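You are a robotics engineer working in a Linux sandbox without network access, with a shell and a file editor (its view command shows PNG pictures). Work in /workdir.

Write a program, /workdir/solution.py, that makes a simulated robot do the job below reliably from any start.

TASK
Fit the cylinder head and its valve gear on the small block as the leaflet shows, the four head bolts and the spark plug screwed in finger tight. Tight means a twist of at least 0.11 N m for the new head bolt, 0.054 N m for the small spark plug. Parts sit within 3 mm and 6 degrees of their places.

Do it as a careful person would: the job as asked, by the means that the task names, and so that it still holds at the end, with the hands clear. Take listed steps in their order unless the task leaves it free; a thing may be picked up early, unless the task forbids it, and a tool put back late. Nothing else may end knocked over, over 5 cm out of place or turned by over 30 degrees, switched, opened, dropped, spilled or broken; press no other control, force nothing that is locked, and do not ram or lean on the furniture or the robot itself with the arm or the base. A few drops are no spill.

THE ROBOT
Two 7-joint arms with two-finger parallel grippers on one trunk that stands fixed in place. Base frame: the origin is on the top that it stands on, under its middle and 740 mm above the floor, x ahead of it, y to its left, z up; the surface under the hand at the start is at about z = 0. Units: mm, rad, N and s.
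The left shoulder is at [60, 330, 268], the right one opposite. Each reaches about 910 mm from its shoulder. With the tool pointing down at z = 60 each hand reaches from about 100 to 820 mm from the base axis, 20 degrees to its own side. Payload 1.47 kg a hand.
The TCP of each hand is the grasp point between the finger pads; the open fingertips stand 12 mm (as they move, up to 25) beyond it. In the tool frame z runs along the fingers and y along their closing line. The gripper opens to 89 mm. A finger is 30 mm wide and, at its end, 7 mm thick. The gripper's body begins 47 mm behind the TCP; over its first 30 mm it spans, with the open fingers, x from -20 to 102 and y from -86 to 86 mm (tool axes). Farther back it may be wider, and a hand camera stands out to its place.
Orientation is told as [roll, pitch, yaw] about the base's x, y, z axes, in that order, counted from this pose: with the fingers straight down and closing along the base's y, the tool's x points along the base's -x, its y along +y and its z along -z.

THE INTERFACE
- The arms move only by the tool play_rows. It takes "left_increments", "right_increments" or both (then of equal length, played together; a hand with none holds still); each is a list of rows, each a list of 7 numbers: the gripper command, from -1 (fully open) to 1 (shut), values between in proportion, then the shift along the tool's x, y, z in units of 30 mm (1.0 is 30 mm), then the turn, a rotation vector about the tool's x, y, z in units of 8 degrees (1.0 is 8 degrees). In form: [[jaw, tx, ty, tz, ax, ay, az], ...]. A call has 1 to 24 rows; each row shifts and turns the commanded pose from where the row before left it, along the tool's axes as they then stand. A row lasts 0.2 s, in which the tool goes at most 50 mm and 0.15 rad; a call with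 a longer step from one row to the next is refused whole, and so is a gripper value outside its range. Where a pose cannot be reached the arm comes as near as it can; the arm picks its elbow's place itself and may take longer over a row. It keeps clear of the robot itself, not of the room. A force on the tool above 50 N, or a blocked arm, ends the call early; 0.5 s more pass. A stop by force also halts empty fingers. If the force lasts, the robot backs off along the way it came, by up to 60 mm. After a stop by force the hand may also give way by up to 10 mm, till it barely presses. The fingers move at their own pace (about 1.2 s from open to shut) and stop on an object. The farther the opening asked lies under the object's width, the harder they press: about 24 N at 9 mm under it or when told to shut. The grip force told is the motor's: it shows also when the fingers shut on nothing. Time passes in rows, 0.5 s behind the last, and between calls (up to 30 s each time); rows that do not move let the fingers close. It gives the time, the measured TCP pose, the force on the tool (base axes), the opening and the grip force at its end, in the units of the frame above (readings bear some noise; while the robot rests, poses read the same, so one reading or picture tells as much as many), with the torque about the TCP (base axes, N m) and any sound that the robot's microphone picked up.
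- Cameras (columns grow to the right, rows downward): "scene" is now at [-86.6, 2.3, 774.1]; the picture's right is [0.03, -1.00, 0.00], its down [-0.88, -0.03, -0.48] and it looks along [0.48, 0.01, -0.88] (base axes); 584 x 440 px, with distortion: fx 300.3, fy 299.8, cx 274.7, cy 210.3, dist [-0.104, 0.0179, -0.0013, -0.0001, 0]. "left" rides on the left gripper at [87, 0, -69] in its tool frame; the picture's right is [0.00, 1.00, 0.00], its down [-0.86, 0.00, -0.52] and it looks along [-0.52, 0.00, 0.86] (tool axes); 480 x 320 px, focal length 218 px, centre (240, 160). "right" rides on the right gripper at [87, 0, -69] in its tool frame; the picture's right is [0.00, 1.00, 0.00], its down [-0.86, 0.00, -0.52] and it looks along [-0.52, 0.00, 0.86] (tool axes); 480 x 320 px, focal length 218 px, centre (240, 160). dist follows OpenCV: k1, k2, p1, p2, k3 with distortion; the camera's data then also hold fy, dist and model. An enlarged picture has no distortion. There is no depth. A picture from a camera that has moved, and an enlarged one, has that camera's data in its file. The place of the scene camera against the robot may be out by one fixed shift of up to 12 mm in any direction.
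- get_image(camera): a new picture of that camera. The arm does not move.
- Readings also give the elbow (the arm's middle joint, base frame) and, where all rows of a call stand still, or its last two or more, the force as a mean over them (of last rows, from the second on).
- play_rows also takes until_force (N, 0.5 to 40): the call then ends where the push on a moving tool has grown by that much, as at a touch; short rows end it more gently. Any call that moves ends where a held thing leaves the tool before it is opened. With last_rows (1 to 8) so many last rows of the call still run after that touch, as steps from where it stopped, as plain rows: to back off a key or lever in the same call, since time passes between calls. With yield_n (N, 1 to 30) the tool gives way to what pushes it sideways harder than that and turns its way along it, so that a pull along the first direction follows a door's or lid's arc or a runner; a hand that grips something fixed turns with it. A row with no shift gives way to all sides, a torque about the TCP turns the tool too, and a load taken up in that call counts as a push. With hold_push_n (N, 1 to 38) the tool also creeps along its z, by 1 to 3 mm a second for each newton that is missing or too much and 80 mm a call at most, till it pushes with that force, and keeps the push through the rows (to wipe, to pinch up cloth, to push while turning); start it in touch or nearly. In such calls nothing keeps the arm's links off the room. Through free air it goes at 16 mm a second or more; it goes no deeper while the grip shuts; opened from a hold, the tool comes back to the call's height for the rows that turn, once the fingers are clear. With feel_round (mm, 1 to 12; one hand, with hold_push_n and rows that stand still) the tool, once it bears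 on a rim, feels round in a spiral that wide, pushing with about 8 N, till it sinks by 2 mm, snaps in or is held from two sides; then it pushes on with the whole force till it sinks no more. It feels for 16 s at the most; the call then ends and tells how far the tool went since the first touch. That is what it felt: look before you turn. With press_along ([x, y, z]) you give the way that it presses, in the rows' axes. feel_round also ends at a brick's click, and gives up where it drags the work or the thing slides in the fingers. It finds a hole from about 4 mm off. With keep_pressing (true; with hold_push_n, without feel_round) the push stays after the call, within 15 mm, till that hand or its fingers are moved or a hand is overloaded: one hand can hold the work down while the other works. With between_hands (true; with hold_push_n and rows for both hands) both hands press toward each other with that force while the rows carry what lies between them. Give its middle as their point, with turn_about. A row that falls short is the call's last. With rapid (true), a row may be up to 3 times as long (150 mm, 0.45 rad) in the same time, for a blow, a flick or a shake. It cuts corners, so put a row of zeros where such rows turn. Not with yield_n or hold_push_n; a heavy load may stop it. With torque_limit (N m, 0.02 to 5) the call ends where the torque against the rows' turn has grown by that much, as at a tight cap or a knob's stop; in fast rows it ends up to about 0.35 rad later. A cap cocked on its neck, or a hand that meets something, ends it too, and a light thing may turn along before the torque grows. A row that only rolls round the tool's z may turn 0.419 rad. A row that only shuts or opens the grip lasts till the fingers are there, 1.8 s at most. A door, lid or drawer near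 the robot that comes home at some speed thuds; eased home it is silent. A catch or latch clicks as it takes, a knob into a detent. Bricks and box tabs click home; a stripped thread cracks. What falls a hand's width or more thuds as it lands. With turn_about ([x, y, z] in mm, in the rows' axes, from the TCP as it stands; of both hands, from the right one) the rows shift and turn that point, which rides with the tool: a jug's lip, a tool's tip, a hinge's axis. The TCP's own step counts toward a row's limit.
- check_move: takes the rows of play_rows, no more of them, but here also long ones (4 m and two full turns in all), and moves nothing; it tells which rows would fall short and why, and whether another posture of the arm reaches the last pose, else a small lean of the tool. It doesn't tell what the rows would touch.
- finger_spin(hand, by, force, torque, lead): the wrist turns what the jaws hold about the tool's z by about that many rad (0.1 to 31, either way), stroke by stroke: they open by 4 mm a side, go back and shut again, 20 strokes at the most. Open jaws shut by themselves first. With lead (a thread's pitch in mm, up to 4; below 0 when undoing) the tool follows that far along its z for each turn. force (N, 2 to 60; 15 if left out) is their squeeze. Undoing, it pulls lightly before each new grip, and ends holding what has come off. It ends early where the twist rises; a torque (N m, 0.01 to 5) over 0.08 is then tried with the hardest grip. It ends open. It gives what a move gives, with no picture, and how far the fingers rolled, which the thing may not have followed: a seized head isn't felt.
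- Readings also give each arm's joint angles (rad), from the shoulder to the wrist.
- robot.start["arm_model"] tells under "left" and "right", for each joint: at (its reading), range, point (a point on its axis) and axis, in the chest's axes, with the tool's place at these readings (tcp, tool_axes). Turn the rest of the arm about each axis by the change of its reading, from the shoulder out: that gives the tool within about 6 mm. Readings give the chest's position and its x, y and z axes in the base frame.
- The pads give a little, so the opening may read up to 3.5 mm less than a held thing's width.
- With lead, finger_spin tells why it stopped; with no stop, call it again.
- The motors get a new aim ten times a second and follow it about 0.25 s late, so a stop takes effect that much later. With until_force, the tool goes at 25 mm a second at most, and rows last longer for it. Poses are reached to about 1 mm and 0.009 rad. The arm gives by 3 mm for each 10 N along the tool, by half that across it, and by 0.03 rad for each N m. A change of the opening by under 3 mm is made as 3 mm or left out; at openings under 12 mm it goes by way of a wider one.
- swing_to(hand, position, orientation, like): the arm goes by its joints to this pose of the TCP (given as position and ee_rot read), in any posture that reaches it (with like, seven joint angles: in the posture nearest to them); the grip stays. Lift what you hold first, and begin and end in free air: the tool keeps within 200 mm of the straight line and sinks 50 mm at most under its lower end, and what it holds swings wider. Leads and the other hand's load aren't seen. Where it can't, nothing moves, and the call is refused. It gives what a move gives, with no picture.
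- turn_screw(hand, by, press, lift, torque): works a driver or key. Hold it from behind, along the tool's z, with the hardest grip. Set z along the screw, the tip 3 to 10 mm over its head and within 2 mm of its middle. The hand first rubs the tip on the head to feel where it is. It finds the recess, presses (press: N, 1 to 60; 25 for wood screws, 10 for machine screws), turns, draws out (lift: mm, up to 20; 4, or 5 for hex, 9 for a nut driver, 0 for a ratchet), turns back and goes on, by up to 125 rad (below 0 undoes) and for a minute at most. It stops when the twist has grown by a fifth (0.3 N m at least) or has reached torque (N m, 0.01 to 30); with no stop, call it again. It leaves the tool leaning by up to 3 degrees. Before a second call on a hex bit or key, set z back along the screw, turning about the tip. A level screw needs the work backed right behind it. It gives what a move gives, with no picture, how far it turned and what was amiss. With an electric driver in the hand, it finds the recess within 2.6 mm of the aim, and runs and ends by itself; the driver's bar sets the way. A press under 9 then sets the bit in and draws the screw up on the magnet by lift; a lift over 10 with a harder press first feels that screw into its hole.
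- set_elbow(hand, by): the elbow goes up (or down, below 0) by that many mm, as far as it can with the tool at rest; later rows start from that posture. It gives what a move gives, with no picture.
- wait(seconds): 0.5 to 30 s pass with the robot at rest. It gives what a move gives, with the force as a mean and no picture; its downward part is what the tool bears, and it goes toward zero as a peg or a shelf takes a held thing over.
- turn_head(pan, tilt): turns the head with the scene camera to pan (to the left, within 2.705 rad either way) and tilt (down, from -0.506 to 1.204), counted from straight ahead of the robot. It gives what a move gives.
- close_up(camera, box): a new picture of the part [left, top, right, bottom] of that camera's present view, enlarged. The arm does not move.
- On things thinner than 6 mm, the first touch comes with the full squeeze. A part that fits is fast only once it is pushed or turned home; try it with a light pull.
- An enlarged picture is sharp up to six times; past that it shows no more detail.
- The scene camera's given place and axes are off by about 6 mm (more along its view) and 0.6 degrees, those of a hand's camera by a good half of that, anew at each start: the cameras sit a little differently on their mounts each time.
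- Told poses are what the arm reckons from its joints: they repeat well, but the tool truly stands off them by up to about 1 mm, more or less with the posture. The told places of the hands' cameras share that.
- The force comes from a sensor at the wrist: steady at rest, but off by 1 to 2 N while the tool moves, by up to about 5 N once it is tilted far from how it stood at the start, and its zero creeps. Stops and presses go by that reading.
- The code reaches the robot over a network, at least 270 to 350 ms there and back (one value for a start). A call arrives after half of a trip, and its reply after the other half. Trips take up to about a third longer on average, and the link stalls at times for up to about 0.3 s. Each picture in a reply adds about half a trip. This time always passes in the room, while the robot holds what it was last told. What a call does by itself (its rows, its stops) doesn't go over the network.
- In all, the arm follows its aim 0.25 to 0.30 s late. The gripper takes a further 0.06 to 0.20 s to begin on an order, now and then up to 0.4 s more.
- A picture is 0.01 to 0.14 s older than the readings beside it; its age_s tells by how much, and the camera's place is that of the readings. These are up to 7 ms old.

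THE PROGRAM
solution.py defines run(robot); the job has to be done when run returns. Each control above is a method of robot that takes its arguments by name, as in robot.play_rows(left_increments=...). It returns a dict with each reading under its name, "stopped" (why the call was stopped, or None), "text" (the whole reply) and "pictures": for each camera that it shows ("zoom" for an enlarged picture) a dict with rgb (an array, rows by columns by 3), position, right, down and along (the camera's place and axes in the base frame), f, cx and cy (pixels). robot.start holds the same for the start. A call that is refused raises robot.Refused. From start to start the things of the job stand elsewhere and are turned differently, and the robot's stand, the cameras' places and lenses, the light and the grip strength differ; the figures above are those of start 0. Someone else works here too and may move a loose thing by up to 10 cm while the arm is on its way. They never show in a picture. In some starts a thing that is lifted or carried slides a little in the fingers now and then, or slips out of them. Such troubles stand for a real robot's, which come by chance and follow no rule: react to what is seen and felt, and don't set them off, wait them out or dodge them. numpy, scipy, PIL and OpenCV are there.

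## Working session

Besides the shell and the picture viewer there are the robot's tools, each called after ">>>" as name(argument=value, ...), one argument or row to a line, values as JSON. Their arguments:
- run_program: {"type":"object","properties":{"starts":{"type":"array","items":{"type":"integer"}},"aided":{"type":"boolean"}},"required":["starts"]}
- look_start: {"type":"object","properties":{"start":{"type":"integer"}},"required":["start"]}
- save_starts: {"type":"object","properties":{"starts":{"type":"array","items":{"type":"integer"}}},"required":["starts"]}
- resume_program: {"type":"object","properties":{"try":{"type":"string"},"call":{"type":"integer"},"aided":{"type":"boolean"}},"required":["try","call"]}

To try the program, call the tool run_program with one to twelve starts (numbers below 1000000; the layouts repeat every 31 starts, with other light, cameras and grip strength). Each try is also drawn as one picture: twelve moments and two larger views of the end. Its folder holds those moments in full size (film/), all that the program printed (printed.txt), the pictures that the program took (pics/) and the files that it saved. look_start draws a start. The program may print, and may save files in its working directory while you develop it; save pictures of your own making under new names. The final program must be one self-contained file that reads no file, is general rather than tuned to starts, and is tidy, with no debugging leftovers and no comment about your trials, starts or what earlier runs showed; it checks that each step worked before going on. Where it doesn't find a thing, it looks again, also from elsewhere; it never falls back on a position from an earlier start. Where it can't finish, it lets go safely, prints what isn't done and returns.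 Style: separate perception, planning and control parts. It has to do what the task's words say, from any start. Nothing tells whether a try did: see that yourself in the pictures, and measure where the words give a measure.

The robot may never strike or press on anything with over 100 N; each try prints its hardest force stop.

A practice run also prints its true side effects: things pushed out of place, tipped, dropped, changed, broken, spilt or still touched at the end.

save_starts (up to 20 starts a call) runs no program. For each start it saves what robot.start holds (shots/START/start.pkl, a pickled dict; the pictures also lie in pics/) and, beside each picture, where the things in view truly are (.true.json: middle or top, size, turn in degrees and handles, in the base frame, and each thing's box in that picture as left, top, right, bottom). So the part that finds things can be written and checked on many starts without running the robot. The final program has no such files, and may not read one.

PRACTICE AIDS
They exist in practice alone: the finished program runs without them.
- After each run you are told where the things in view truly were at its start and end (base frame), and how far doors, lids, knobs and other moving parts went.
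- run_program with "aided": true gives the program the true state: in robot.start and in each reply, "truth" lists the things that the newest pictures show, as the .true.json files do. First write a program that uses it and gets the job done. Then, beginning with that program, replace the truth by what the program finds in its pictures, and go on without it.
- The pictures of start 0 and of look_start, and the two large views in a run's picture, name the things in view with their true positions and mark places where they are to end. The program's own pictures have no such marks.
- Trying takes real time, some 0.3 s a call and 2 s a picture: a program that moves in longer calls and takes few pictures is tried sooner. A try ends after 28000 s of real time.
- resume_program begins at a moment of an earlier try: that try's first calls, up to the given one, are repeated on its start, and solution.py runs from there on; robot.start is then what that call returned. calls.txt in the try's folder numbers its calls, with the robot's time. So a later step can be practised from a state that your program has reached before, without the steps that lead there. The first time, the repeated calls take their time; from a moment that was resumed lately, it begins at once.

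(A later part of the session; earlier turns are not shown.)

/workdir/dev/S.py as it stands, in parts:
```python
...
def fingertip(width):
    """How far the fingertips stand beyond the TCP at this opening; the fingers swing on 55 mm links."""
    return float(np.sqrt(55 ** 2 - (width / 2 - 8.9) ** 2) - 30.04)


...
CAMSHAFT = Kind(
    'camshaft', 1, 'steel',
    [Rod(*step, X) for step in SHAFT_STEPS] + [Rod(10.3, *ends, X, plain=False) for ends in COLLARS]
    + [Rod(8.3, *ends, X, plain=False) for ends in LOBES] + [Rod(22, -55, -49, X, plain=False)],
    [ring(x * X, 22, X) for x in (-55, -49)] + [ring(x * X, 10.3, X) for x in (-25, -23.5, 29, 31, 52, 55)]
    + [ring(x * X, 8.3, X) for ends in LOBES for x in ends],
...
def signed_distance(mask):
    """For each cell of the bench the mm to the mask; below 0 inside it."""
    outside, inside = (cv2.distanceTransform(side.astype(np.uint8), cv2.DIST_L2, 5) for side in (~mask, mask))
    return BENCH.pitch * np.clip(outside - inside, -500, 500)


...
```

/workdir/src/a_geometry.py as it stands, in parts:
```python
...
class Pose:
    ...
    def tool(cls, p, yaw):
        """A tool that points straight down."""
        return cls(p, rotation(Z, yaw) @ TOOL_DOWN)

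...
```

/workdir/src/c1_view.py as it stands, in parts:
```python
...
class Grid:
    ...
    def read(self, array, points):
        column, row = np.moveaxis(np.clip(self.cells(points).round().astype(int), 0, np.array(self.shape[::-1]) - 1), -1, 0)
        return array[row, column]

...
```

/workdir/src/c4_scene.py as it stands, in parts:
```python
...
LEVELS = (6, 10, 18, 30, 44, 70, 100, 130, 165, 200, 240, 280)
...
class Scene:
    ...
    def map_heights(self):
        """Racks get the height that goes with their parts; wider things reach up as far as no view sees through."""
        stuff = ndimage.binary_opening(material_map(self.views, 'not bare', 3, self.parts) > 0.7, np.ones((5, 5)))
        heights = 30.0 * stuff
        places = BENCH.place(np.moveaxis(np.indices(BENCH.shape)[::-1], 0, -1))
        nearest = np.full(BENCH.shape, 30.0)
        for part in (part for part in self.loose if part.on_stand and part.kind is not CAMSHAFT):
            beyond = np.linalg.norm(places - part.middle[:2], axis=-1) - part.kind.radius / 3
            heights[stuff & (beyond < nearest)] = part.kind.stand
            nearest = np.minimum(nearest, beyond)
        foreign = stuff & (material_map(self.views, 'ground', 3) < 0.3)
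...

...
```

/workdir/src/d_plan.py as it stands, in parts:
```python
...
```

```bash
        tall = self.clutter | foreign & (signed_distance(signed_distance(foreign) < -16) < 24)
        for below, level in zip(LEVELS[3:], LEVELS[4:]):
            heights[tall] = level
            tall &= material_map(self.views, 'ground', level) < 0.2
        self.reliefs = [signed_distance(heights > level - 1) for level in LEVELS]

    def clearance(self, points, besides=()):
        """For each point the mm to the nearest thing; below 0 inside it."""
        room = points[:, 2] + 1.0
        for level, relief in zip(LEVELS, self.reliefs):
            aside, above = BENCH.read(relief, points), points[:, 2] - level
            outside = np.hypot(np.maximum(aside, 0), np.maximum(above, 0))
            room = np.minimum(room, np.where(outside > 0, outside, np.maximum(aside, above)))
        for part in self.besides(*besides):
            near = np.linalg.norm(points - part.middle, axis=1) < part.kind.radius + 30
            if near.any():
                room[near] = np.minimum(room[near], part.distance(points[near]))
        return room
E
sed -i "s/any=np.ones_like(bench), bare=bench | plate, ground=bench | rack | plate, plate=plate,/{'any': np.ones_like(bench), 'not bare': ~(bench | plate)}, ground=bench | rack | plate, plate=plate,/" src/c1_view.py
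cat > src/d_plan.py <<'E'


# ----------------------------------------------------------------------------------------------
# Planning
# ----------------------------------------------------------------------------------------------

@dataclass(eq=False)
class Step:
    """One picture of the leaflet."""
    kind: Kind
    base: Kind              # the part that the seats are counted from
    seats: list
    entry: float            # how far above its seat the part is clear of all that guides it
    push: float             # N to seat it with
    play: float             # how far off its seat it may be left, sideways
    thread: float = 0.0     # how far it is screwed in from where it is set down
    torque: float = 0.0     # N m to screw it in with


def seats_at(places, z):
    return [Pose((*place, z)) for place in places]


STEPS = [
    Step(DOWEL, BLOCK, seats_at(DOWEL_HOLES, DECK - 12), entry=12, push=8, play=1.5),
    Step(GASKET, BLOCK, seats_at([(0, 0)], DECK), entry=12, push=4, play=1.6),
    Step(HEAD, BLOCK, seats_at([(0, 0)], DECK + 2), entry=10, push=10, play=1.6),
    Step(SPRING, HEAD, seats_at(BORES, 12), entry=19, push=3, play=2.6),
    Step(TAPPET, HEAD, seats_at(BORES, 19.9), entry=15, push=7, play=1.8),
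    Step(CAMSHAFT, HEAD, seats_at([(-3, 0)], 45), entry=12, push=5, play=1.6),
    Step(CAP, HEAD, seats_at([(-38, 0), (38, 0)], 46), entry=10, push=4, play=1.2),
    Step(WASHER, HEAD, seats_at(BOLT_HOLES, 60), entry=2, push=3, play=1.4),
    Step(BOLT, HEAD, seats_at(BOLT_HOLES, -2), entry=65, push=4, play=2.0, thread=8, torque=0.2),
    Step(PLUG, HEAD, seats_at([PLUG_HOLE], 16), entry=6, push=4, play=2.5, thread=8, torque=0.1),
]
THREAD_PITCH = 1.25
ALL_ROUND = tuple(range(0, 360, 15))

# Per kind: where the fingertips go, the width there, the tool's yaws, and its shifts along its x.
HOLDS = {
    DOWEL: ([(0, 0, 14)], 10, ALL_ROUND, (0, -6, 6, -11, 11)),
    GASKET: ([(0, 32.6, -3), (0, -32.6, -3)], 23, (0, 180), (0,)),
    HEAD: ([(0, 0, 22)], 30, (0, 180), (0,)),
    SPRING: ([(0, 0, 16)], 17, ALL_ROUND, (0, -5, 5, -9, 9)),
    TAPPET: ([(0, 0, 12)], 22, ALL_ROUND, (0, -5, 5, -9, 9)),
    CAMSHAFT: ([(-52, 0, 12)], 6, (90, 270), (0,)),
    CAP: ([(0, 0, 3.5)], 56, (0, 180), (0, -4, 4)),
    WASHER: ([(0, 0, -0.7)], 18, (0, 180), (0, -5, 5)),
    BOLT: ([(0, 0, 77)], 14, range(30, 360, 60), (0,)),
    PLUG: ([(0, 0, 50)], 10, ALL_ROUND, (0,)),
}
STEEPEST_LEAN = 46


@dataclass(eq=False)
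class Grasp:
    tool: Pose      # in the part's frame
    width: int
    opening: int    # while the fingers come down
    gap: float      # how far the fingertips stand out under the part
    cost: float


@dataclass(eq=False)
class Transfer:
    side: str
    part: Part
    grasp: Grasp
    turn: Pose      # the turn, of those that the part's shape leaves free, with which it is seated
    cost: float

    @property
    def pick(self):
        return self.part.pose @ self.grasp.tool


def grasps(part):
    points, width, yaws, shifts = HOLDS[part.kind]
    rolls = [0]
    if part.kind is CAMSHAFT:
        upright = np.degrees(np.arctan2(-part.pose.R[2, 1], part.pose.R[2, 2]))
        rolls = [roll for roll in range(0, 360, 5) if abs(wrap(roll - upright)) < STEEPEST_LEAN - 1]
    for point, yaw, shift, roll, spare in product(points, yaws, shifts, rolls, (12, 7)):
        tool = Pose.tool(point, yaw) @ Pose((shift, 0, -fingertip(width)))
        yield Grasp(Pose(R=rotation(X, roll)) @ tool, width, width + spare, max(0, -point[2]) * (part.kind is not CAMSHAFT),
                    (shift / 4) ** 2 + (12 - spare))


def seat_turns(kind):
    """The turns that a part may be seated with, each with its cost."""
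    if kind is CAMSHAFT:
        return [(Pose(R=rotation(X, roll)), 200 * (roll != 0) + 3 * abs(roll)) for roll in range(-180, 180, 5)]
    return [(Pose.level((0, 0, 0), yaw), 0) for yaw in np.arange(0, 360, kind.period or 15)]


def strain(side, tool):
    """How awkward a pose is for an arm; infinite where it is out of reach."""
    wrist = tool(-200 * Z) - 200 * Z
    radius, twist = apart(wrist, SHOULDER[side]), abs(wrist_twist(side, tool))
    heights = (30, 130, 250, 370, 430)
    spare = min(radius - np.interp(wrist[2], heights, (172, 150, 130, 110, 110)),
                np.interp(wrist[2], heights, (722, 715, 680, 620, 570)) - radius)
    if spare < 0 or twist > 170 or tool.tilt > STEEPEST_LEAN:
        return np.inf
    return (max(0, 50 - spare) / 8) ** 2 + (twist / 90) ** 2 + (max(0, twist - 135) / 4) ** 2 + (tool.tilt / 8) ** 2


def crowding(scene, tool, width, besides):
    """The cost of how near the hand comes to other things, the fingers and the rest of it taken apart."""
    points = hand_points(width)
    room = scene.clearance(tool(points), besides)
    cost = 0.0
    for part, wanted in ((points[:, 2] > -22, 5), (points[:, 2] <= -22, 18)):
        least = room[part].min()
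        cost += 30 * max(0, 1 - least / wanted) ** 2 + 60 * max(0, 1 - least) + np.maximum(wanted - room[part], 0).mean()
    return cost


def transfers(scene, parts, seat, active, failed):
    """The ways to bring one of these parts to a seat, the best first. Ways like those that failed come late."""
    known = {}

    def cost_at(side, tool, width, part):
        cost = strain(side, tool)
        key = (*tool.p.round(1), *tool.R[:, :2].ravel().round(2), width)
        if np.isfinite(cost) and key not in known:
            known[key] = crowding(scene, tool, width, parts if part is None else [part])
        return cost + known.get(key, 0)

    ways = []
    for part, side in product(parts, SIDE_SIGN):
        turns = seat_turns(part.kind)
        for grasp in grasps(part):
            pick = part.pose @ grasp.tool
            cost = grasp.cost + cost_at(side, pick, grasp.opening, part) + 8 * (side != active)
            cost += sum(40 * (side == way.side) * (1 + 3 * (np.linalg.norm(pick.turn_to(way.pick)) < 40))
                        for way in failed if apart(way.part.middle, part.middle) < 10)
            if np.isfinite(cost):
                places = [(seat @ turn @ grasp.tool).shifted((grasp.gap + 0.5) * Z) for turn, _ in turns]
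                costs = [extra + cost_at(side, place, grasp.width + 6, None) for place, (_, extra) in zip(places, turns)]
                ways += [Transfer(side, part, grasp, turns[index][0], cost + costs[index])
                         for index in np.argsort(costs)[:2] if np.isfinite(costs[index])]
    return sorted(ways, key=lambda way: way.cost)


def bulk(width, held):
    """Points all over the hand and what it holds, in the tool's frame."""
    points = hand_points(round(width))
    if held is None:
        return points
    return np.vstack([points] + [held.pose(solid.surface(10)) for solid in held.kind.solids])


def free_height(scene, tool, points, margin):
    """The lowest height, from the tool's own up, at which these points of it have room."""
    for rise in range(0, 320, 10):
        if scene.clearance(tool(points) + rise * Z).min() > margin:
            break
    return tool.p[2] + rise


def sweep(side, start, twist, goal):
    """Poses from start to goal in even steps round the shoulder, which never wind the wrist up."""
    def polar(tool, turn):
        lean = Pose.tool(tool.p, tool.yaw).inverse() @ tool
        return np.array([bearing(tool.p - SHOULDER[side]), turn, apart(tool.p, SHOULDER[side]), tool.p[2], *Pose().turn_to(lean)])

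    first, last = polar(start, twist), polar(goal, wrist_twist(side, goal))
    change = last - first
    length = np.linalg.norm([np.radians(change[0]) * max(first[2], last[2]), change[2], change[3]])
    count = int(np.ceil(max(1, length / 38, (abs(change[0] + change[1]) + np.linalg.norm(change[4:])) / 8)))
    poses = []
    for azimuth, turn, radius, z, *lean in first + np.linspace(0, 1, count + 1)[:, None] * change:
        poses.append(Pose.tool(SHOULDER[side] + radius * heading(azimuth) + z * Z, azimuth + turn + 180) @ Pose(R=rotation(lean, 1)))
    return poses


def route(scene, side, start, twist, goal, points):
    """Poses that lead from start to goal over all that stands between, and no higher than needed."""
    poses = sweep(side, start, twist, goal)
    floor = 55 - min((tool(points)[:, 2].min() - tool.p[2] for tool in (start, goal)))
    needed = [free_height(scene, tool.shifted(max(0, floor - tool.p[2]) * Z), points, 14) for tool in poses]
    needed = ndimage.maximum_filter1d(np.where(needed > np.array([tool.p[2] for tool in poses]) + 1, needed, 0), 3)
    heights = np.maximum(needed, [tool.p[2] for tool in poses])
    heights = np.minimum(np.maximum.accumulate(heights), np.maximum.accumulate(heights[::-1])[::-1])
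    path = [Pose((*tool.p[:2], z), tool.R) for tool, z in zip(poses, heights)] + [goal]
    return [tool for before, tool in zip([start] + path, path)
            if np.linalg.norm(tool.p - before.p) + np.linalg.norm(before.turn_to(tool)) > 0.3]


def viewpoint(target, yaw, height, lean):
    """The upright tool whose camera looks at a target from this height, so many degrees off the vertical."""
    axes = Pose.tool((0, 0, 0), yaw)
    return axes.shifted(target + height * Z + axes(X) * height * np.tan(np.radians(lean)) - axes(HAND_CAMERA.p))


def viewpoints(scene, side, target, yaw, width, height=170, lean=12):
    """Poses in reach and in the clear that show a target steeply, those most like the wish first."""
    options = []
    for turn, rise, slant in product((0, -30, 30, -70, 70, 180), (0, 35, 70, 120), (lean, 22, 32)):
        tool = viewpoint(target, yaw + turn, height + rise, slant)
        options.append((abs(turn) / 2 + rise / 8 + abs(slant - lean) + strain(side, tool) / 4, tool))
    for cost, tool in sorted(options, key=lambda option: option[0]):
        if np.isfinite(cost) and scene.clearance(tool(hand_points(round(width)))).min() > 14:
            if not any(part.hides(target[None] + 2 * Z, tool(HAND_CAMERA.p))[0] for part in scene.parts if part.distance(target) > 3):
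                yield tool


def park_pose(side):
    azimuth = 65 * SIDE_SIGN[side]
    return Pose.tool(SHOULDER[side] + 330 * heading(azimuth) + 400 * Z, azimuth + 180)


def survey_poses(side, again):
    """A sweep high over the arm's half of the bench; when it has to look again, from other places."""
    xs, ys, yaw = ((170, 310, 450, 560), (600, 330, 60), 180) if again else ((220, 400, 580), (480, 150), 180)
    places = [(x, y * SIDE_SIGN[side], 370) for index, y in enumerate(ys) for x in xs[::(-1) ** index]]
    return [tool for tool in (Pose.tool(place, yaw) for place in places) if np.isfinite(strain(side, tool))]


def calibration_poses(scene, side):
    """Views of the deck from two heights at each of three turns of the wrist."""
    deck = scene.block.pose(DECK * Z)
    plain = bearing(deck - SHOULDER[side]) + 180
    wishes = ((-90, 170, 17), (-90, 270, 30), (0, 170, 30), (0, 270, 12), (90, 270, 30), (90, 170, 17))
    poses = (next(viewpoints(scene, side, deck, plain + twist, FULL_OPENING, height, lean), None) for twist, height, lean in wishes)
    return [tool for tool in poses if tool is not None]
E
sed -i 's/^from functools import lru_cache/from functools import lru_cache\nfrom itertools import product/' src/a_geometry.py
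cat > src/f_job.py <<'E'


# ----------------------------------------------------------------------------------------------
# The job
# ----------------------------------------------------------------------------------------------

class Setback(Exception):
    """A try at a step went wrong; another one may succeed."""


class GiveUp(Exception):
    """The job cannot be finished."""


class Job:
    TRIES = 7
    HOVER = 30.0

    def __init__(self, robot):
        readings = dict(robot.start)
        self.arms = {side: Arm(robot, side, readings) for side in SIDE_SIGN}
        self.arm = None         # the arm that is out; the other one is parked
        self.blocks = {}        # the block's pose as each arm reckons it
        self.scene = Scene()
        self.held = None        # the part in the hand, in the tool's frame

    # Getting about

    def path(self, goal, start=None, held=None):
        arm = self.arm
        twist = arm.twist if start is None else wrist_twist(arm.side, start)
        return route(self.scene, arm.side, start or arm.aim, twist, goal, bulk(arm.width, held or self.held))

    def travel(self, goal):
        if not self.arm.move(*self.path(goal)):
            raise Setback(f'the {self.arm.side} arm did not get through')

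    def park(self):
        arm = self.arm
        if arm and not arm.move(*self.path(park_pose(arm.side))):
            arm.rise(60)
            arm.swing(park_pose(arm.side))
        self.arm = None

    def use(self, side):
        if self.arm is not self.arms[side]:
            self.park()
            self.arm = self.arms[side]
        if side in self.blocks:
            self.scene.see_block_at(self.blocks[side])

    # Looking

    def sweep_bench(self, again):
        views = []
        for side in sorted(self.arms, key=lambda side: self.arms[side] is not self.arm):
            self.use(side)
            own = []
            for tool in survey_poses(side, again):
                if self.arm.move(*self.path(tool)):
                    own += self.arm.overview()
            if self.arm.camera.wood is None:
                self.arm.camera.wood = bench_hue(own)
            views += own
        return views

    def calibrate(self, side):
        self.use(side)
        deck = self.scene.block.pose(BLOCK.edges[:, 0])
        views = []
        for tool in calibration_poses(self.scene, side):
            path = self.path(tool)
            if self.arm.can_reach(path) and self.arm.move(*path):
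                views += self.arm.pictures_of(deck, 12)
        block = calibrate(self.arm.camera, views, self.scene.block)
        if block is None:
            raise GiveUp(f'the {side} camera does not see the block well')
        self.blocks[side] = block.pose

    def get_bearings(self):
        scene = self.scene
        for arm in self.arms.values():
            arm.move(Pose((min(arm.aim.p[0], 380), arm.aim.p[1], 400), arm.aim.R))
            arm.swing(park_pose(arm.side))
        for again in (False, True):
            if scene.block is None:
                scene.views += self.sweep_bench(again)
                scene.find_block()
        if scene.block is None:
            raise GiveUp('the block is not in sight')
        scene.map_heights()
        for side in sorted(self.arms, key=lambda side: self.arms[side] is not self.arm):
            self.calibrate(side)
        scene.see_block_at(self.blocks[self.arm.side])
        scene.find_missing(scene.views)
        scene.map_heights()

    def look_at(self, part, yaw, margin=12, height=None):
        """Goes above a part and takes pictures of it."""
        corners = part.pose(part.kind.corners)
        top = np.array([*part.middle[:2], corners[:, 2].max()])
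        height = height or 140 + 0.5 * part.kind.radius
        for tool in islice(viewpoints(self.scene, self.arm.side, top, yaw, self.arm.width, height), 8):
            path = self.path(tool)
            if self.arm.can_reach(path) and self.arm.move(*path):
                return self.arm.pictures_of(corners, margin)
        raise Setback(f'no view of the {part.kind.name}')

    def sight(self, part, views, reach, **options):
        """Updates a part's pose from views of it; tells whether they show it."""
        others = self.scene.besides(part)
        score, seen = locate(part, views, others, reach, 30 if part.period == 60 else 6, **options)
        if score > convincing(part.kind):
            part.pose = seen.pose
        return score > convincing(part.kind)

    def seek(self, kind, near):
        """Looks for the missing parts of a kind: round where one was, then all over the bench."""
        scene = self.scene
        if near is not None:
            for turn in (0, 90):
                yaw = bearing(near - SHOULDER[self.arm.side]) + 180 + turn
                tool = next(viewpoints(scene, self.arm.side, near * [1, 1, 0], yaw, self.arm.width, 340, 20), None)
                if scene.missing(kind) and tool is not None and self.arm.move(*self.path(tool)):
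                    scene.find_missing(self.arm.overview(), [kind])
        for again in (False, True):
            if not any(part.kind is kind for part in scene.loose):
                scene.find_missing(self.sweep_bench(again), [kind])

    # Handling

    def seat_pose(self, step, seat):
        base = self.scene.block if step.base is BLOCK else self.scene.fitted_one(step.base)
        return base.pose @ seat

    def choose(self, step, seat, parts, failed):
        """The best way to move one of the parts that the arm says it can go."""
        active = self.arm and self.arm.side
        refused = []
        for way in transfers(self.scene, parts, self.seat_pose(step, seat), active, failed):
            if len(refused) > 25:
                break
            if any(way.side == other.side and way.part is other.part and np.linalg.norm(way.pick.turn_to(other.pick)) < 8
                   and np.linalg.norm(way.turn.turn_to(other.turn)) < 8 for other in refused):
                continue
            self.use(way.side)
            place = self.seat_pose(step, seat) @ way.turn @ way.grasp.tool
            above, entry = way.pick.shifted(self.lift_for(way.part) * Z), place.shifted((step.entry + 4) * Z)
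            held = Part(way.part.kind, way.grasp.tool.inverse())
            self.scene.loose.remove(way.part)
            onward = self.path(entry, above, held)
            self.scene.loose.append(way.part)
            if self.arm.can_reach(self.path(above) + [way.pick]) and self.arm.can_reach(self.path(above) + onward + [place]):
                return way
            refused.append(way)
        raise Setback(f'no way to take the {step.kind.name}')

    def lift_for(self, part):
        return self.HOVER + (part.kind.stand if part.on_stand else 0) * (part.kind in (BOLT, PLUG))

    def find_close(self, part, yaw):
        views = self.look_at(part, yaw)
        if not self.sight(part, views, 8):
            self.scene.loose.remove(part)
            self.seek(part.kind, part.middle)
            raise Setback(f'the {part.kind.name} is not where it was')
        return views

    def pick(self, way):
        arm, part, grasp = self.arm, way.part, way.grasp
        arm.grip(grasp.opening)
        views = self.find_close(part, way.pick.yaw)
        self.travel(way.pick.shifted(self.HOVER * Z))
        views += arm.pictures_of(part.pose(part.kind.corners), 8)
        self.note('hover', part=part, views=views)
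        arm.settle(way.pick.shifted(self.HOVER * Z))
        if not arm.move(way.pick, step=10, until_force=6):
            arm.rise(self.HOVER)
            raise Setback(f'the fingers met something by the {part.kind.name}')
        arm.settle(way.pick)
        arm.grip(0)
        if abs(arm.width - grasp.width) > 3.5:
            arm.grip(grasp.opening)
            arm.rise(self.HOVER)
            raise Setback(f'the fingers missed the {part.kind.name}')
        planned = grasp.tool.inverse()
        actual = arm.pose.inverse() @ part.pose
        grip = grasp.tool.p - fingertip(grasp.width) * grasp.tool.R[:, 2] * -1
        self.held = Part(part.kind, planned.shifted((actual(grip) - planned(grip)) * [1, 0, 1]))
        self.note('gripped', part=part, views=self.pictures_of_held())
        lift = self.lift_for(part)
        self.scene.loose.remove(part)
        if not arm.rise(lift, step=12):
            raise Setback(f'the {part.kind.name} did not come up')
        self.note('lifted', part=self.held.moved(arm.pose), views=self.pictures_of_held())

    def pictures_of_held(self):
        return self.arm.pictures_of(self.held.moved(self.arm.pose).pose(self.held.kind.corners), 6)

    def seat(self, step, goal, gap):
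        """Lowers the held part from its entry until it bears. Tells whether it is down at the goal."""
        arm = self.arm
        for _ in range(4):
            before = arm.pose.p[2]
            arm.press(step.push, 1.2 + (before - goal.p[2]) / 14)
            self.note('pressed', left=arm.pose.p[2] - goal.p[2] - gap, aside=(arm.pose.p - goal.p)[:2])
            if before - arm.pose.p[2] < 0.4 or arm.pose.p[2] < goal.p[2] + gap + 0.6:
                break
        return arm.pose.p[2] < goal.p[2] + gap + 1.5

    def place(self, step, seat, way):
        arm = self.arm
        goal = self.seat_pose(step, seat) @ way.turn @ self.held.pose.inverse()
        entry = goal.shifted((step.entry + 4) * Z)
        self.travel(entry)
        self.note('entry', part=self.held.moved(arm.pose), views=self.pictures_of_held())
        arm.settle(entry)
        seated = self.seat(step, goal, way.grasp.gap)
        if not seated:
            arm.press(step.push + 4, 2, feel_round=3)
            seated = self.seat(step, goal, way.grasp.gap)
        part = Part(step.kind, (arm.pose @ self.held.pose).shifted(-way.grasp.gap * Z))
        arm.grip(way.grasp.width + 7)
        self.held = None
        arm.rise(self.HOVER, step=12)
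        self.scene.fitted.append(part)
        return part

    def inspect(self, step, seat, part):
        """Looks whether a part that was let go lies on its seat."""
        scene = self.scene
        views = self.arm.pictures_of(part.pose(part.kind.corners), 10)
        base = scene.block if step.base is BLOCK else scene.fitted_one(HEAD)
        top = self.look_at(base if step.base is HEAD else Part(GASKET, base.pose.shifted(DECK * Z)), self.arm.pose.yaw, height=190)
        if step.base is HEAD:
            self.sight(base, top, 3)
        top += self.arm.pictures_of(part.pose(part.kind.corners), 10) if part.kind.radius < 50 else []
        seen = self.sight(part, top, 4)
        self.note('placed', part=part, views=top + views, seen=seen, off=self.seat_pose(step, seat).inverse() @ part.pose)

    def fit(self, step, seat):
        failed = []
        for _ in range(self.TRIES):
            way = None
            try:
                if not any(part.kind is step.kind for part in self.scene.loose):
                    self.seek(step.kind, None)
                way = self.choose(step, seat, [part for part in self.scene.loose if part.kind is step.kind], failed)
                self.note('way', way=way)
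                self.pick(way)
                part = self.place(step, seat, way)
                self.inspect(step, seat, part)
                return part
            except Setback as setback:
                print(f'Trying again: {setback}.')
                failed += [way] if way else []
                if self.held:
                    raise GiveUp(setback)
        raise GiveUp(f'the {step.kind.name} is not fitted')

    def tighten(self, step, part):
        arm = self.arm
        plain = bearing(part.pose.p - SHOULDER[arm.side]) + 180
        yaw = plain + wrap(part.pose.yaw + 30 - plain, 60)
        width, tips = (14, 79.8) if part.kind is BOLT else (10, 54)
        tool = Pose.tool(part.pose.p + (tips + fingertip(width)) * Z, yaw)
        arm.grip(width + 8)
        self.travel(tool.shifted(self.HOVER * Z))
        arm.settle(tool.shifted(self.HOVER * Z))
        arm.move(tool, step=10, until_force=6)
        arm.settle(tool)
        for _ in range(3):
            reply = arm.spin(31, step.torque)
            self.note('spun', reply=reply, sunk=tool.p[2] - arm.pose.p[2])
            if reply['stopped']:
                break
        part.pose = part.pose.shifted(-step.thread * Z)
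        arm.rise(self.HOVER + 10, step=12)

    def note(self, what, **facts):
        pass

    def do(self):
        self.get_bearings()
        for step in STEPS:
            parts = [self.fit(step, seat) for seat in step.seats]
            for part in parts if step.thread else ():
                self.tighten(step, part)
        self.park()


def run(robot):
    job = Job(robot)
    try:
        job.do()
    except GiveUp as reason:
        print(f'Not finished: {reason}.')
E
sed -i 's/^from itertools import product/from itertools import islice, product/' src/a_geometry.py
python3 - <<'E'
p='/workdir/src/e_control.py'; s=open(p).read()
s=s.replace('''    def swing(self''','''    def spin(self, radians, torque):
        """Screws in what stands between the fingers."""
        reply = self.robot.finger_spin(hand=self.side, by=radians, torque=torque, lead=THREAD_PITCH)
        self.readings.update(reply)
        self.aim, self.jaw = self.pose, self._jaw_for(self.width)
        return reply

    def swing(self''')
s=s.replace('''        rows = self._rows(goals, step, turn)
''','''        rows = self._rows(goals, step, turn)
''')
s=s.replace('''    def can_reach(self, goals):
        for thin''','''    def can_reach(self, goals):
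        goals = goals or [self.aim]
        for thin''')
open(p,'w').write(s)
p='/workdir/src/c4_scene.py'; s=open(p).read()
s=s.replace("return [self.block, *self.fitted, *self.loose]","return [self.block, *self.fitted, *self.loose] if self.block else []")
open(p,'w').write(s)
E
cat > dev/x_log.py <<'E'


import pickle as _pk, time as _tm, traceback as _tb
_LOG=[]; _T0=_tm.time(); _out=open('log.txt','w')
np.set_printoptions(precision=2,suppress=True,linewidth=200)
def _dv(v): return dict(rgb=v.rgb,f=v.f,centre=v.centre,told=v.told.__dict__,mount=v.camera.mount.__dict__,wood=v.camera.wood,hand=v.hand.pose.__dict__,width=round(2*v.hand.kind.solids[1].low[1]),cam=id(v.camera))
def _dp(p): return (p.kind.name,p.pose.p.copy(),p.pose.R.copy())
_NAMES={'head':'cylinder head','gasket':'head gasket','camshaft':'short camshaft','cap':'camshaft cap','bolt':'head bolt','plug':'spark plug','washer':'head washer','tappet':'tappet','spring':'valve spring','dowel':'head dowel'}
def _note(self,what,**f):
    rd=self.arms['left'].readings; s=f"{rd['clock']:6.0f} {_tm.time()-_T0:4.0f} {what:8s}"; rec=dict(what=what,clock=rd['clock'],side=self.arm and self.arm.side)
    if 'part' in f:
        p=f['part']; s+=f" {p.kind.name} {p.middle.round(1)} w{self.arm.width:.1f}"; rec['part']=_dp(p); rec['others']=[_dp(o) for o in self.scene.besides(p)]
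        tr=[t for t in rd.get('truth',[]) if _NAMES.get(p.kind.name,'?') in t['name']]
        if tr:
            t=min(tr,key=lambda t:np.linalg.norm(t['centre']-p.middle)); rec['truth']=t
            s+=f" true{(t['centre']-p.middle).round(1)} t{t['tilt']}"
    for k,v in f.items():
        if k=='views': rec['views']=[_dv(x) for x in v]
        elif k=='way': s+=f" {v.part.kind.name} {v.side} cost{v.cost:.0f} yaw{v.pick.yaw:.0f} tw{wrist_twist(v.side,v.pick):.0f} tilt{v.pick.tilt:.0f} g{v.grasp.tool.p.round()} open{v.grasp.opening}"
        elif k=='reply': s+=' '+str(v['stopped'])+' | '+' '.join(l for l in v['text'].split('\n') if any(w in l for w in ('roll','stroke','twist','sound','stop')))[:400]
        elif isinstance(v,Pose): s+=f" {k}{v.p.round(1)} yaw{v.yaw:.1f}"
        elif k!='part': s+=f" {k}={np.round(v,2) if not isinstance(v,(str,bool)) else v}"
    _LOG.append(rec); print(s,file=_out,flush=True)
Job.note=_note
_run=run
def run(robot):
    try: _run(robot)
    except Exception: print(_tb.format_exc()[-900:])
    _pk.dump(_LOG,open('log.pkl','wb'))
E
cat >> dev/data.py <<'E'
KINDS={k.name:k for k in (S.BLOCK,*S.LOOSE_KINDS)}
def mkpart(t): return S.Part(KINDS[t[0]],S.Pose(t[1],t[2]))
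def mkv(d):
    R=d['told']['R']; return S.View(dict(rgb=d['rgb'],f=d['f'],cx=d['centre'][0]+.5,cy=d['centre'][1]+.5,position=d['told']['p'],right=R[:,0],down=R[:,1],along=R[:,2]),S.Camera(S.Pose(**d['mount']),d['wood']),S.Part(S.fingers(d['width']),S.Pose(**d['hand'])))
def log(run):
    L=pickle.load(open(glob.glob(f'/workdir/runs/{run}*/log.pkl')[0],'rb'))
    for r in L:
        if 'views' in r: r['views']=[mkv(v) for v in r['views']]
        if 'part' in r: r['part']=mkpart(r['part']); r['others']=[mkpart(o) for o in r['others']]
    return L
E
cat > dev/t13.py <<'E'
import sys; sys.path.insert(0,'/workdir/dev')
from data import *
from S import *
for s in map(int,sys.argv[1:]):
    d=calibrated(s); sc=Scene(); sc.views=d['views']; t=time.time(); sc.find_block(); sc.map_heights(); print(time.time()-t)
    for side in SIDE_SIGN: print(side,[(p.p.round(),round(wrist_twist(side,p))) for p in calibration_poses(sc,side)])
    sc.find_missing(sc.views); sc.map_heights(); print(time.time()-t,len(sc.loose))
    H=np.max([l*(r<0) for l,r in zip(LEVELS,sc.reliefs)],0); cv2.imwrite('/workdir/pics/m.png',cv2.applyColorMap((np.sqrt(H/280)*255).astype(np.uint8).T[::-1,::-1].T.T if 0 else (np.sqrt(H/280)*255).astype(np.uint8).T[::-1,::-1].copy(),cv2.COLORMAP_TURBO))
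    for step in STEPS:
        for seat in step.seats:
            t=time.time(); base=sc.block if step.base is BLOCK else sc.fitted_one(HEAD)
            ws=transfers(sc,[p for p in sc.loose if p.kind is step.kind],base.pose@seat,'left',[]); w=ws[0]
            pl=base.pose@seat@w.turn@w.grasp.tool
            print(step.kind.name,w.side,round(w.cost),w.grasp.tool.p.round(),w.grasp.opening,'pick',round(w.pick.yaw),round(crowding(sc,w.pick,w.grasp.opening,[w.part])),'place',round(pl.yaw),round(crowding(sc,pl.shifted((w.grasp.gap+.5)*Z),w.grasp.width+6,[w.part])),f'{time.time()-t:.1f}s')
            sc.loose.remove(w.part); sc.fitted.append(Part(step.kind,base.pose@seat@w.turn))
E
python3 dev/t13.py 0
```

```text
6.708299160003662
left [(array([363.,   1., 181.]), -94), (array([281., -63., 281.]), -81), (array([342., -29., 181.]), 0), (array([317.,   3., 281.]), 0), (array([390.,  22., 281.]), 81), (array([308., -42., 181.]), 94)]
right [(array([309.,   3., 181.]), -95), (array([387., -66., 281.]), -81), (array([343., -12., 181.]), 0), (array([316., -42., 281.]), 0), (array([284.,  26., 281.]), 81), (array([362., -44., 181.]), 95)]
32.12355875968933 20
dowel left 8 [ 0.  0. 39.] 22 pick 105 0 place 135 8 1.7s
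dowel left 417 [11. -0. 39.] 22 pick 180 401 place 120 9 1.0s
gasket left 40 [  0. -33.  22.] 35 pick 79 0 place 90 39 0.0s
head right 8 [ 0.  0. 47.] 42 pick -145 0 place -90 0 0.0s
spring left 274 [ 0.  0. 41.] 29 pick 75 0 place 90 274 1.6s
spring right 283 [ 0.  0. 41.] 29 pick 90 0 place -90 274 0.8s
tappet right 24 [-5.  0. 37.] 34 pick 180 0 place -90 14 1.2s
tappet right 24 [ 5. -1. 37.] 34 pick 165 0 place -90 14 0.7s
camshaft left 2 [-52.   0.  37.] 18 pick -88 0 place 180 0 0.5s
cap left 0 [ 0.  0. 25.] 68 pick 159 0 place 90 0 0.1s
cap right 29 [ 4. -0. 25.] 68 pick -9 4 place -90 0 0.0s
washer left 51 [ 0.  0. 24.] 30 pick 110 2 place 135 48 0.3s
washer left 6 [ 0.  0. 24.] 30 pick 110 2 place 180 4 0.3s
washer left 6 [ 0.  0. 24.] 30 pick 110 2 place 180 4 0.2s
washer left 54 [ 0.  0. 24.] 30 pick 110 2 place 75 48 0.2s
bolt left 0 [  0.   0. 102.] 26 pick 124 0 place 120 0 0.1s
bolt right 8 [  0.   0. 102.] 26 pick 173 0 place -120 0 0.1s
bolt right 8 [  0.   0. 102.] 26 pick -144 0 place -120 0 0.1s
bolt right 8 [  0.   0. 102.] 26 pick 136 0 place -120 0 0.0s
plug left 0 [ 0.  0. 75.] 22 pick 105 0 place 120 0 0.2s
```

View /workdir/pics/m.png

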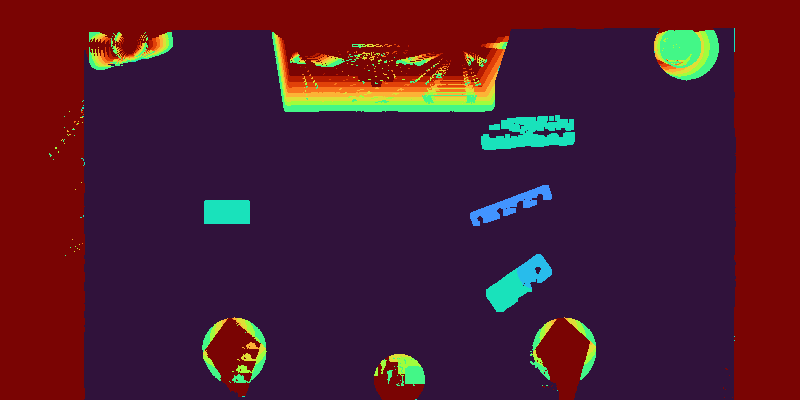

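```bash
cd /workdir; python3 - <<'E'
p='src/c4_scene.py'; s=open(p).read()
s=s.replace("self.reliefs = [signed_distance(heights > level - 1) for level in LEVELS]","self.reliefs = [signed_distance(heights > below) for below in (0, *LEVELS[:-1])]")
s=s.replace("        heights = 30.0 * stuff\n","        stuff = ndimage.binary_closing(stuff, np.ones((7, 7)))\n        heights = 30.0 * stuff\n")
open(p,'w').write(s)
p='src/d_plan.py'; s=open(p).read()
s=s.replace("    push: float  ","    rim: float              # how far above its seat the surface lies that fingertips can land on\n    push: float  ")
for a,b in (("entry=12, push=8","entry=12, rim=12, push=8"),("entry=12, push=4","entry=12, rim=0, push=4"),("entry=10, push=10","entry=10, rim=0, push=10"),("entry=19, push=3","entry=19, rim=19, push=3"),("entry=15, push=7","entry=15, rim=11, push=7"),("entry=12, push=5","entry=12, rim=0, push=5"),("entry=10, push=4","entry=10, rim=0, push=4"),("entry=2, push=3","entry=2, rim=0, push=3"),("entry=65, push=4","entry=65, rim=65, push=4"),("entry=6, push=4","entry=6, rim=4, push=4")):
    assert a in s; s=s.replace(a,b)
s=s.replace("    gap: float      # how far the fingertips stand out under the part\n","    gap: float      # how far above its seat the part is when the fingertips land\n")
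s=s.replace("def grasps(part):","def grasps(part, rim):").replace("max(0, -point[2]) * (part.kind is not CAMSHAFT),","max(0, rim - point[2]),")
s=s.replace("def transfers(scene, parts, seat, active, failed):","def transfers(scene, step, parts, seat, active, failed):").replace("in grasps(part):","in grasps(part, step.rim):").replace("(grasp.gap + 0.5) * Z","(grasp.gap + 2) * Z")
s=s.replace('''    cost: float


@dataclass(eq=False)
class Transfer:''','''    cost: float

    @property
    def tips(self):
        return self.tool(fingertip(self.width) * Z)


@dataclass(eq=False)
class Transfer:''')
open(p,'w').write(s)
p='src/f_job.py'; s=open(p).read()
s=s.replace("transfers(self.scene, parts,","transfers(self.scene, step, parts,")
s=s.replace('''        grip = grasp.tool.p - fingertip(grasp.width) * grasp.tool.R[:, 2] * -1
''','').replace("(actual(grip) - planned(grip))","(actual(grasp.tips) - planned(grasp.tips))")
open(p,'w').write(s)
E
python3 dev/data.py dev/x_log.py; python3 -c "import solution"
```

```text
(no output)
```

>>> run_program(
  starts=[0],
  aided=true,
)

```text
start 0: the program ran to its end; ended at 1722 s after 723 calls; force stops 0; side effects: none; picture: runs/020_start0/film.png
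truly, at the start (base frame, mm): head dowel middle [208.0, -68.0, 12.0], turned 165.0 degrees; head gasket middle [379.0, 169.0, 15.0], turned -101.0 degrees; small cylinder head middle [203.0, 218.0, 23.0], turned -145.0 degrees; valve spring middle [478.0, -379.0, 11.0], turned -134.0 degrees; bucket tappet middle [297.0, -427.0, 8.0], turned 126.0 degrees; valve spring middle [234.0, -126.0, 11.0], turned -9.0 degrees; bucket tappet middle [353.0, -342.0, 8.0], turned -39.0 degrees; short camshaft middle [312.0, 454.0, 17.0], turned 2.0 degrees; camshaft cap middle [494.0, 225.0, 7.0], turned -9.0 degrees; camshaft cap middle [411.0, 307.0, 7.0], turned -21.0 degrees; head washer middle [325.0, -164.0, 16.0], turned -69.0 degrees; head washer middle [340.0, -203.0, 16.0], turned -69.0 degrees; head washer middle [355.0, -242.0, 16.0], turned -69.0 degrees; head washer middle [369.0, -281.0, 16.0], turned -69.0 degrees; new head bolt middle [488.0, -184.0, 49.0], turned -86.0 degrees; new head bolt middle [491.0, -232.0, 49.0], turned -69.0 degrees
truly, at the end (base frame, mm): head dowel middle [370.0, 25.0, 80.0], turned -169.0 degrees; head dowel middle [300.0, -44.0, 80.0], turned 146.0 degrees; head gasket middle [335.0, -20.0, 81.0], turned -90.0 degrees; small cylinder head middle [335.0, -20.0, 105.0], turned -89.0 degrees; valve spring middle [335.0, -33.0, 105.0], turned 70.0 degrees; valve spring middle [335.0, -5.0, 105.0], turned -12.0 degrees; bucket tappet middle [335.0, -6.0, 110.0], turned 51.0 degrees; short camshaft middle [335.0, -16.0, 127.0], turned -89.0 degrees; camshaft cap middle [335.0, -58.0, 135.0], turned -90.0 degrees; camshaft cap middle [335.0, 18.0, 135.0], turned -89.0 degrees; head washer middle [355.0, -58.0, 143.0], turned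 0.0 degrees; head washer middle [315.0, -58.0, 143.0], turned 32.0 degrees; head washer middle [355.0, 18.0, 143.0], turned -60.0 degrees; head washer middle [315.0, 18.0, 143.0], turned -104.0 degrees; new head bolt middle [355.0, 18.0, 114.0], turned -105.0 degrees; new head bolt middle [315.0, 18.0, 114.0], turned 13.0 degrees
```

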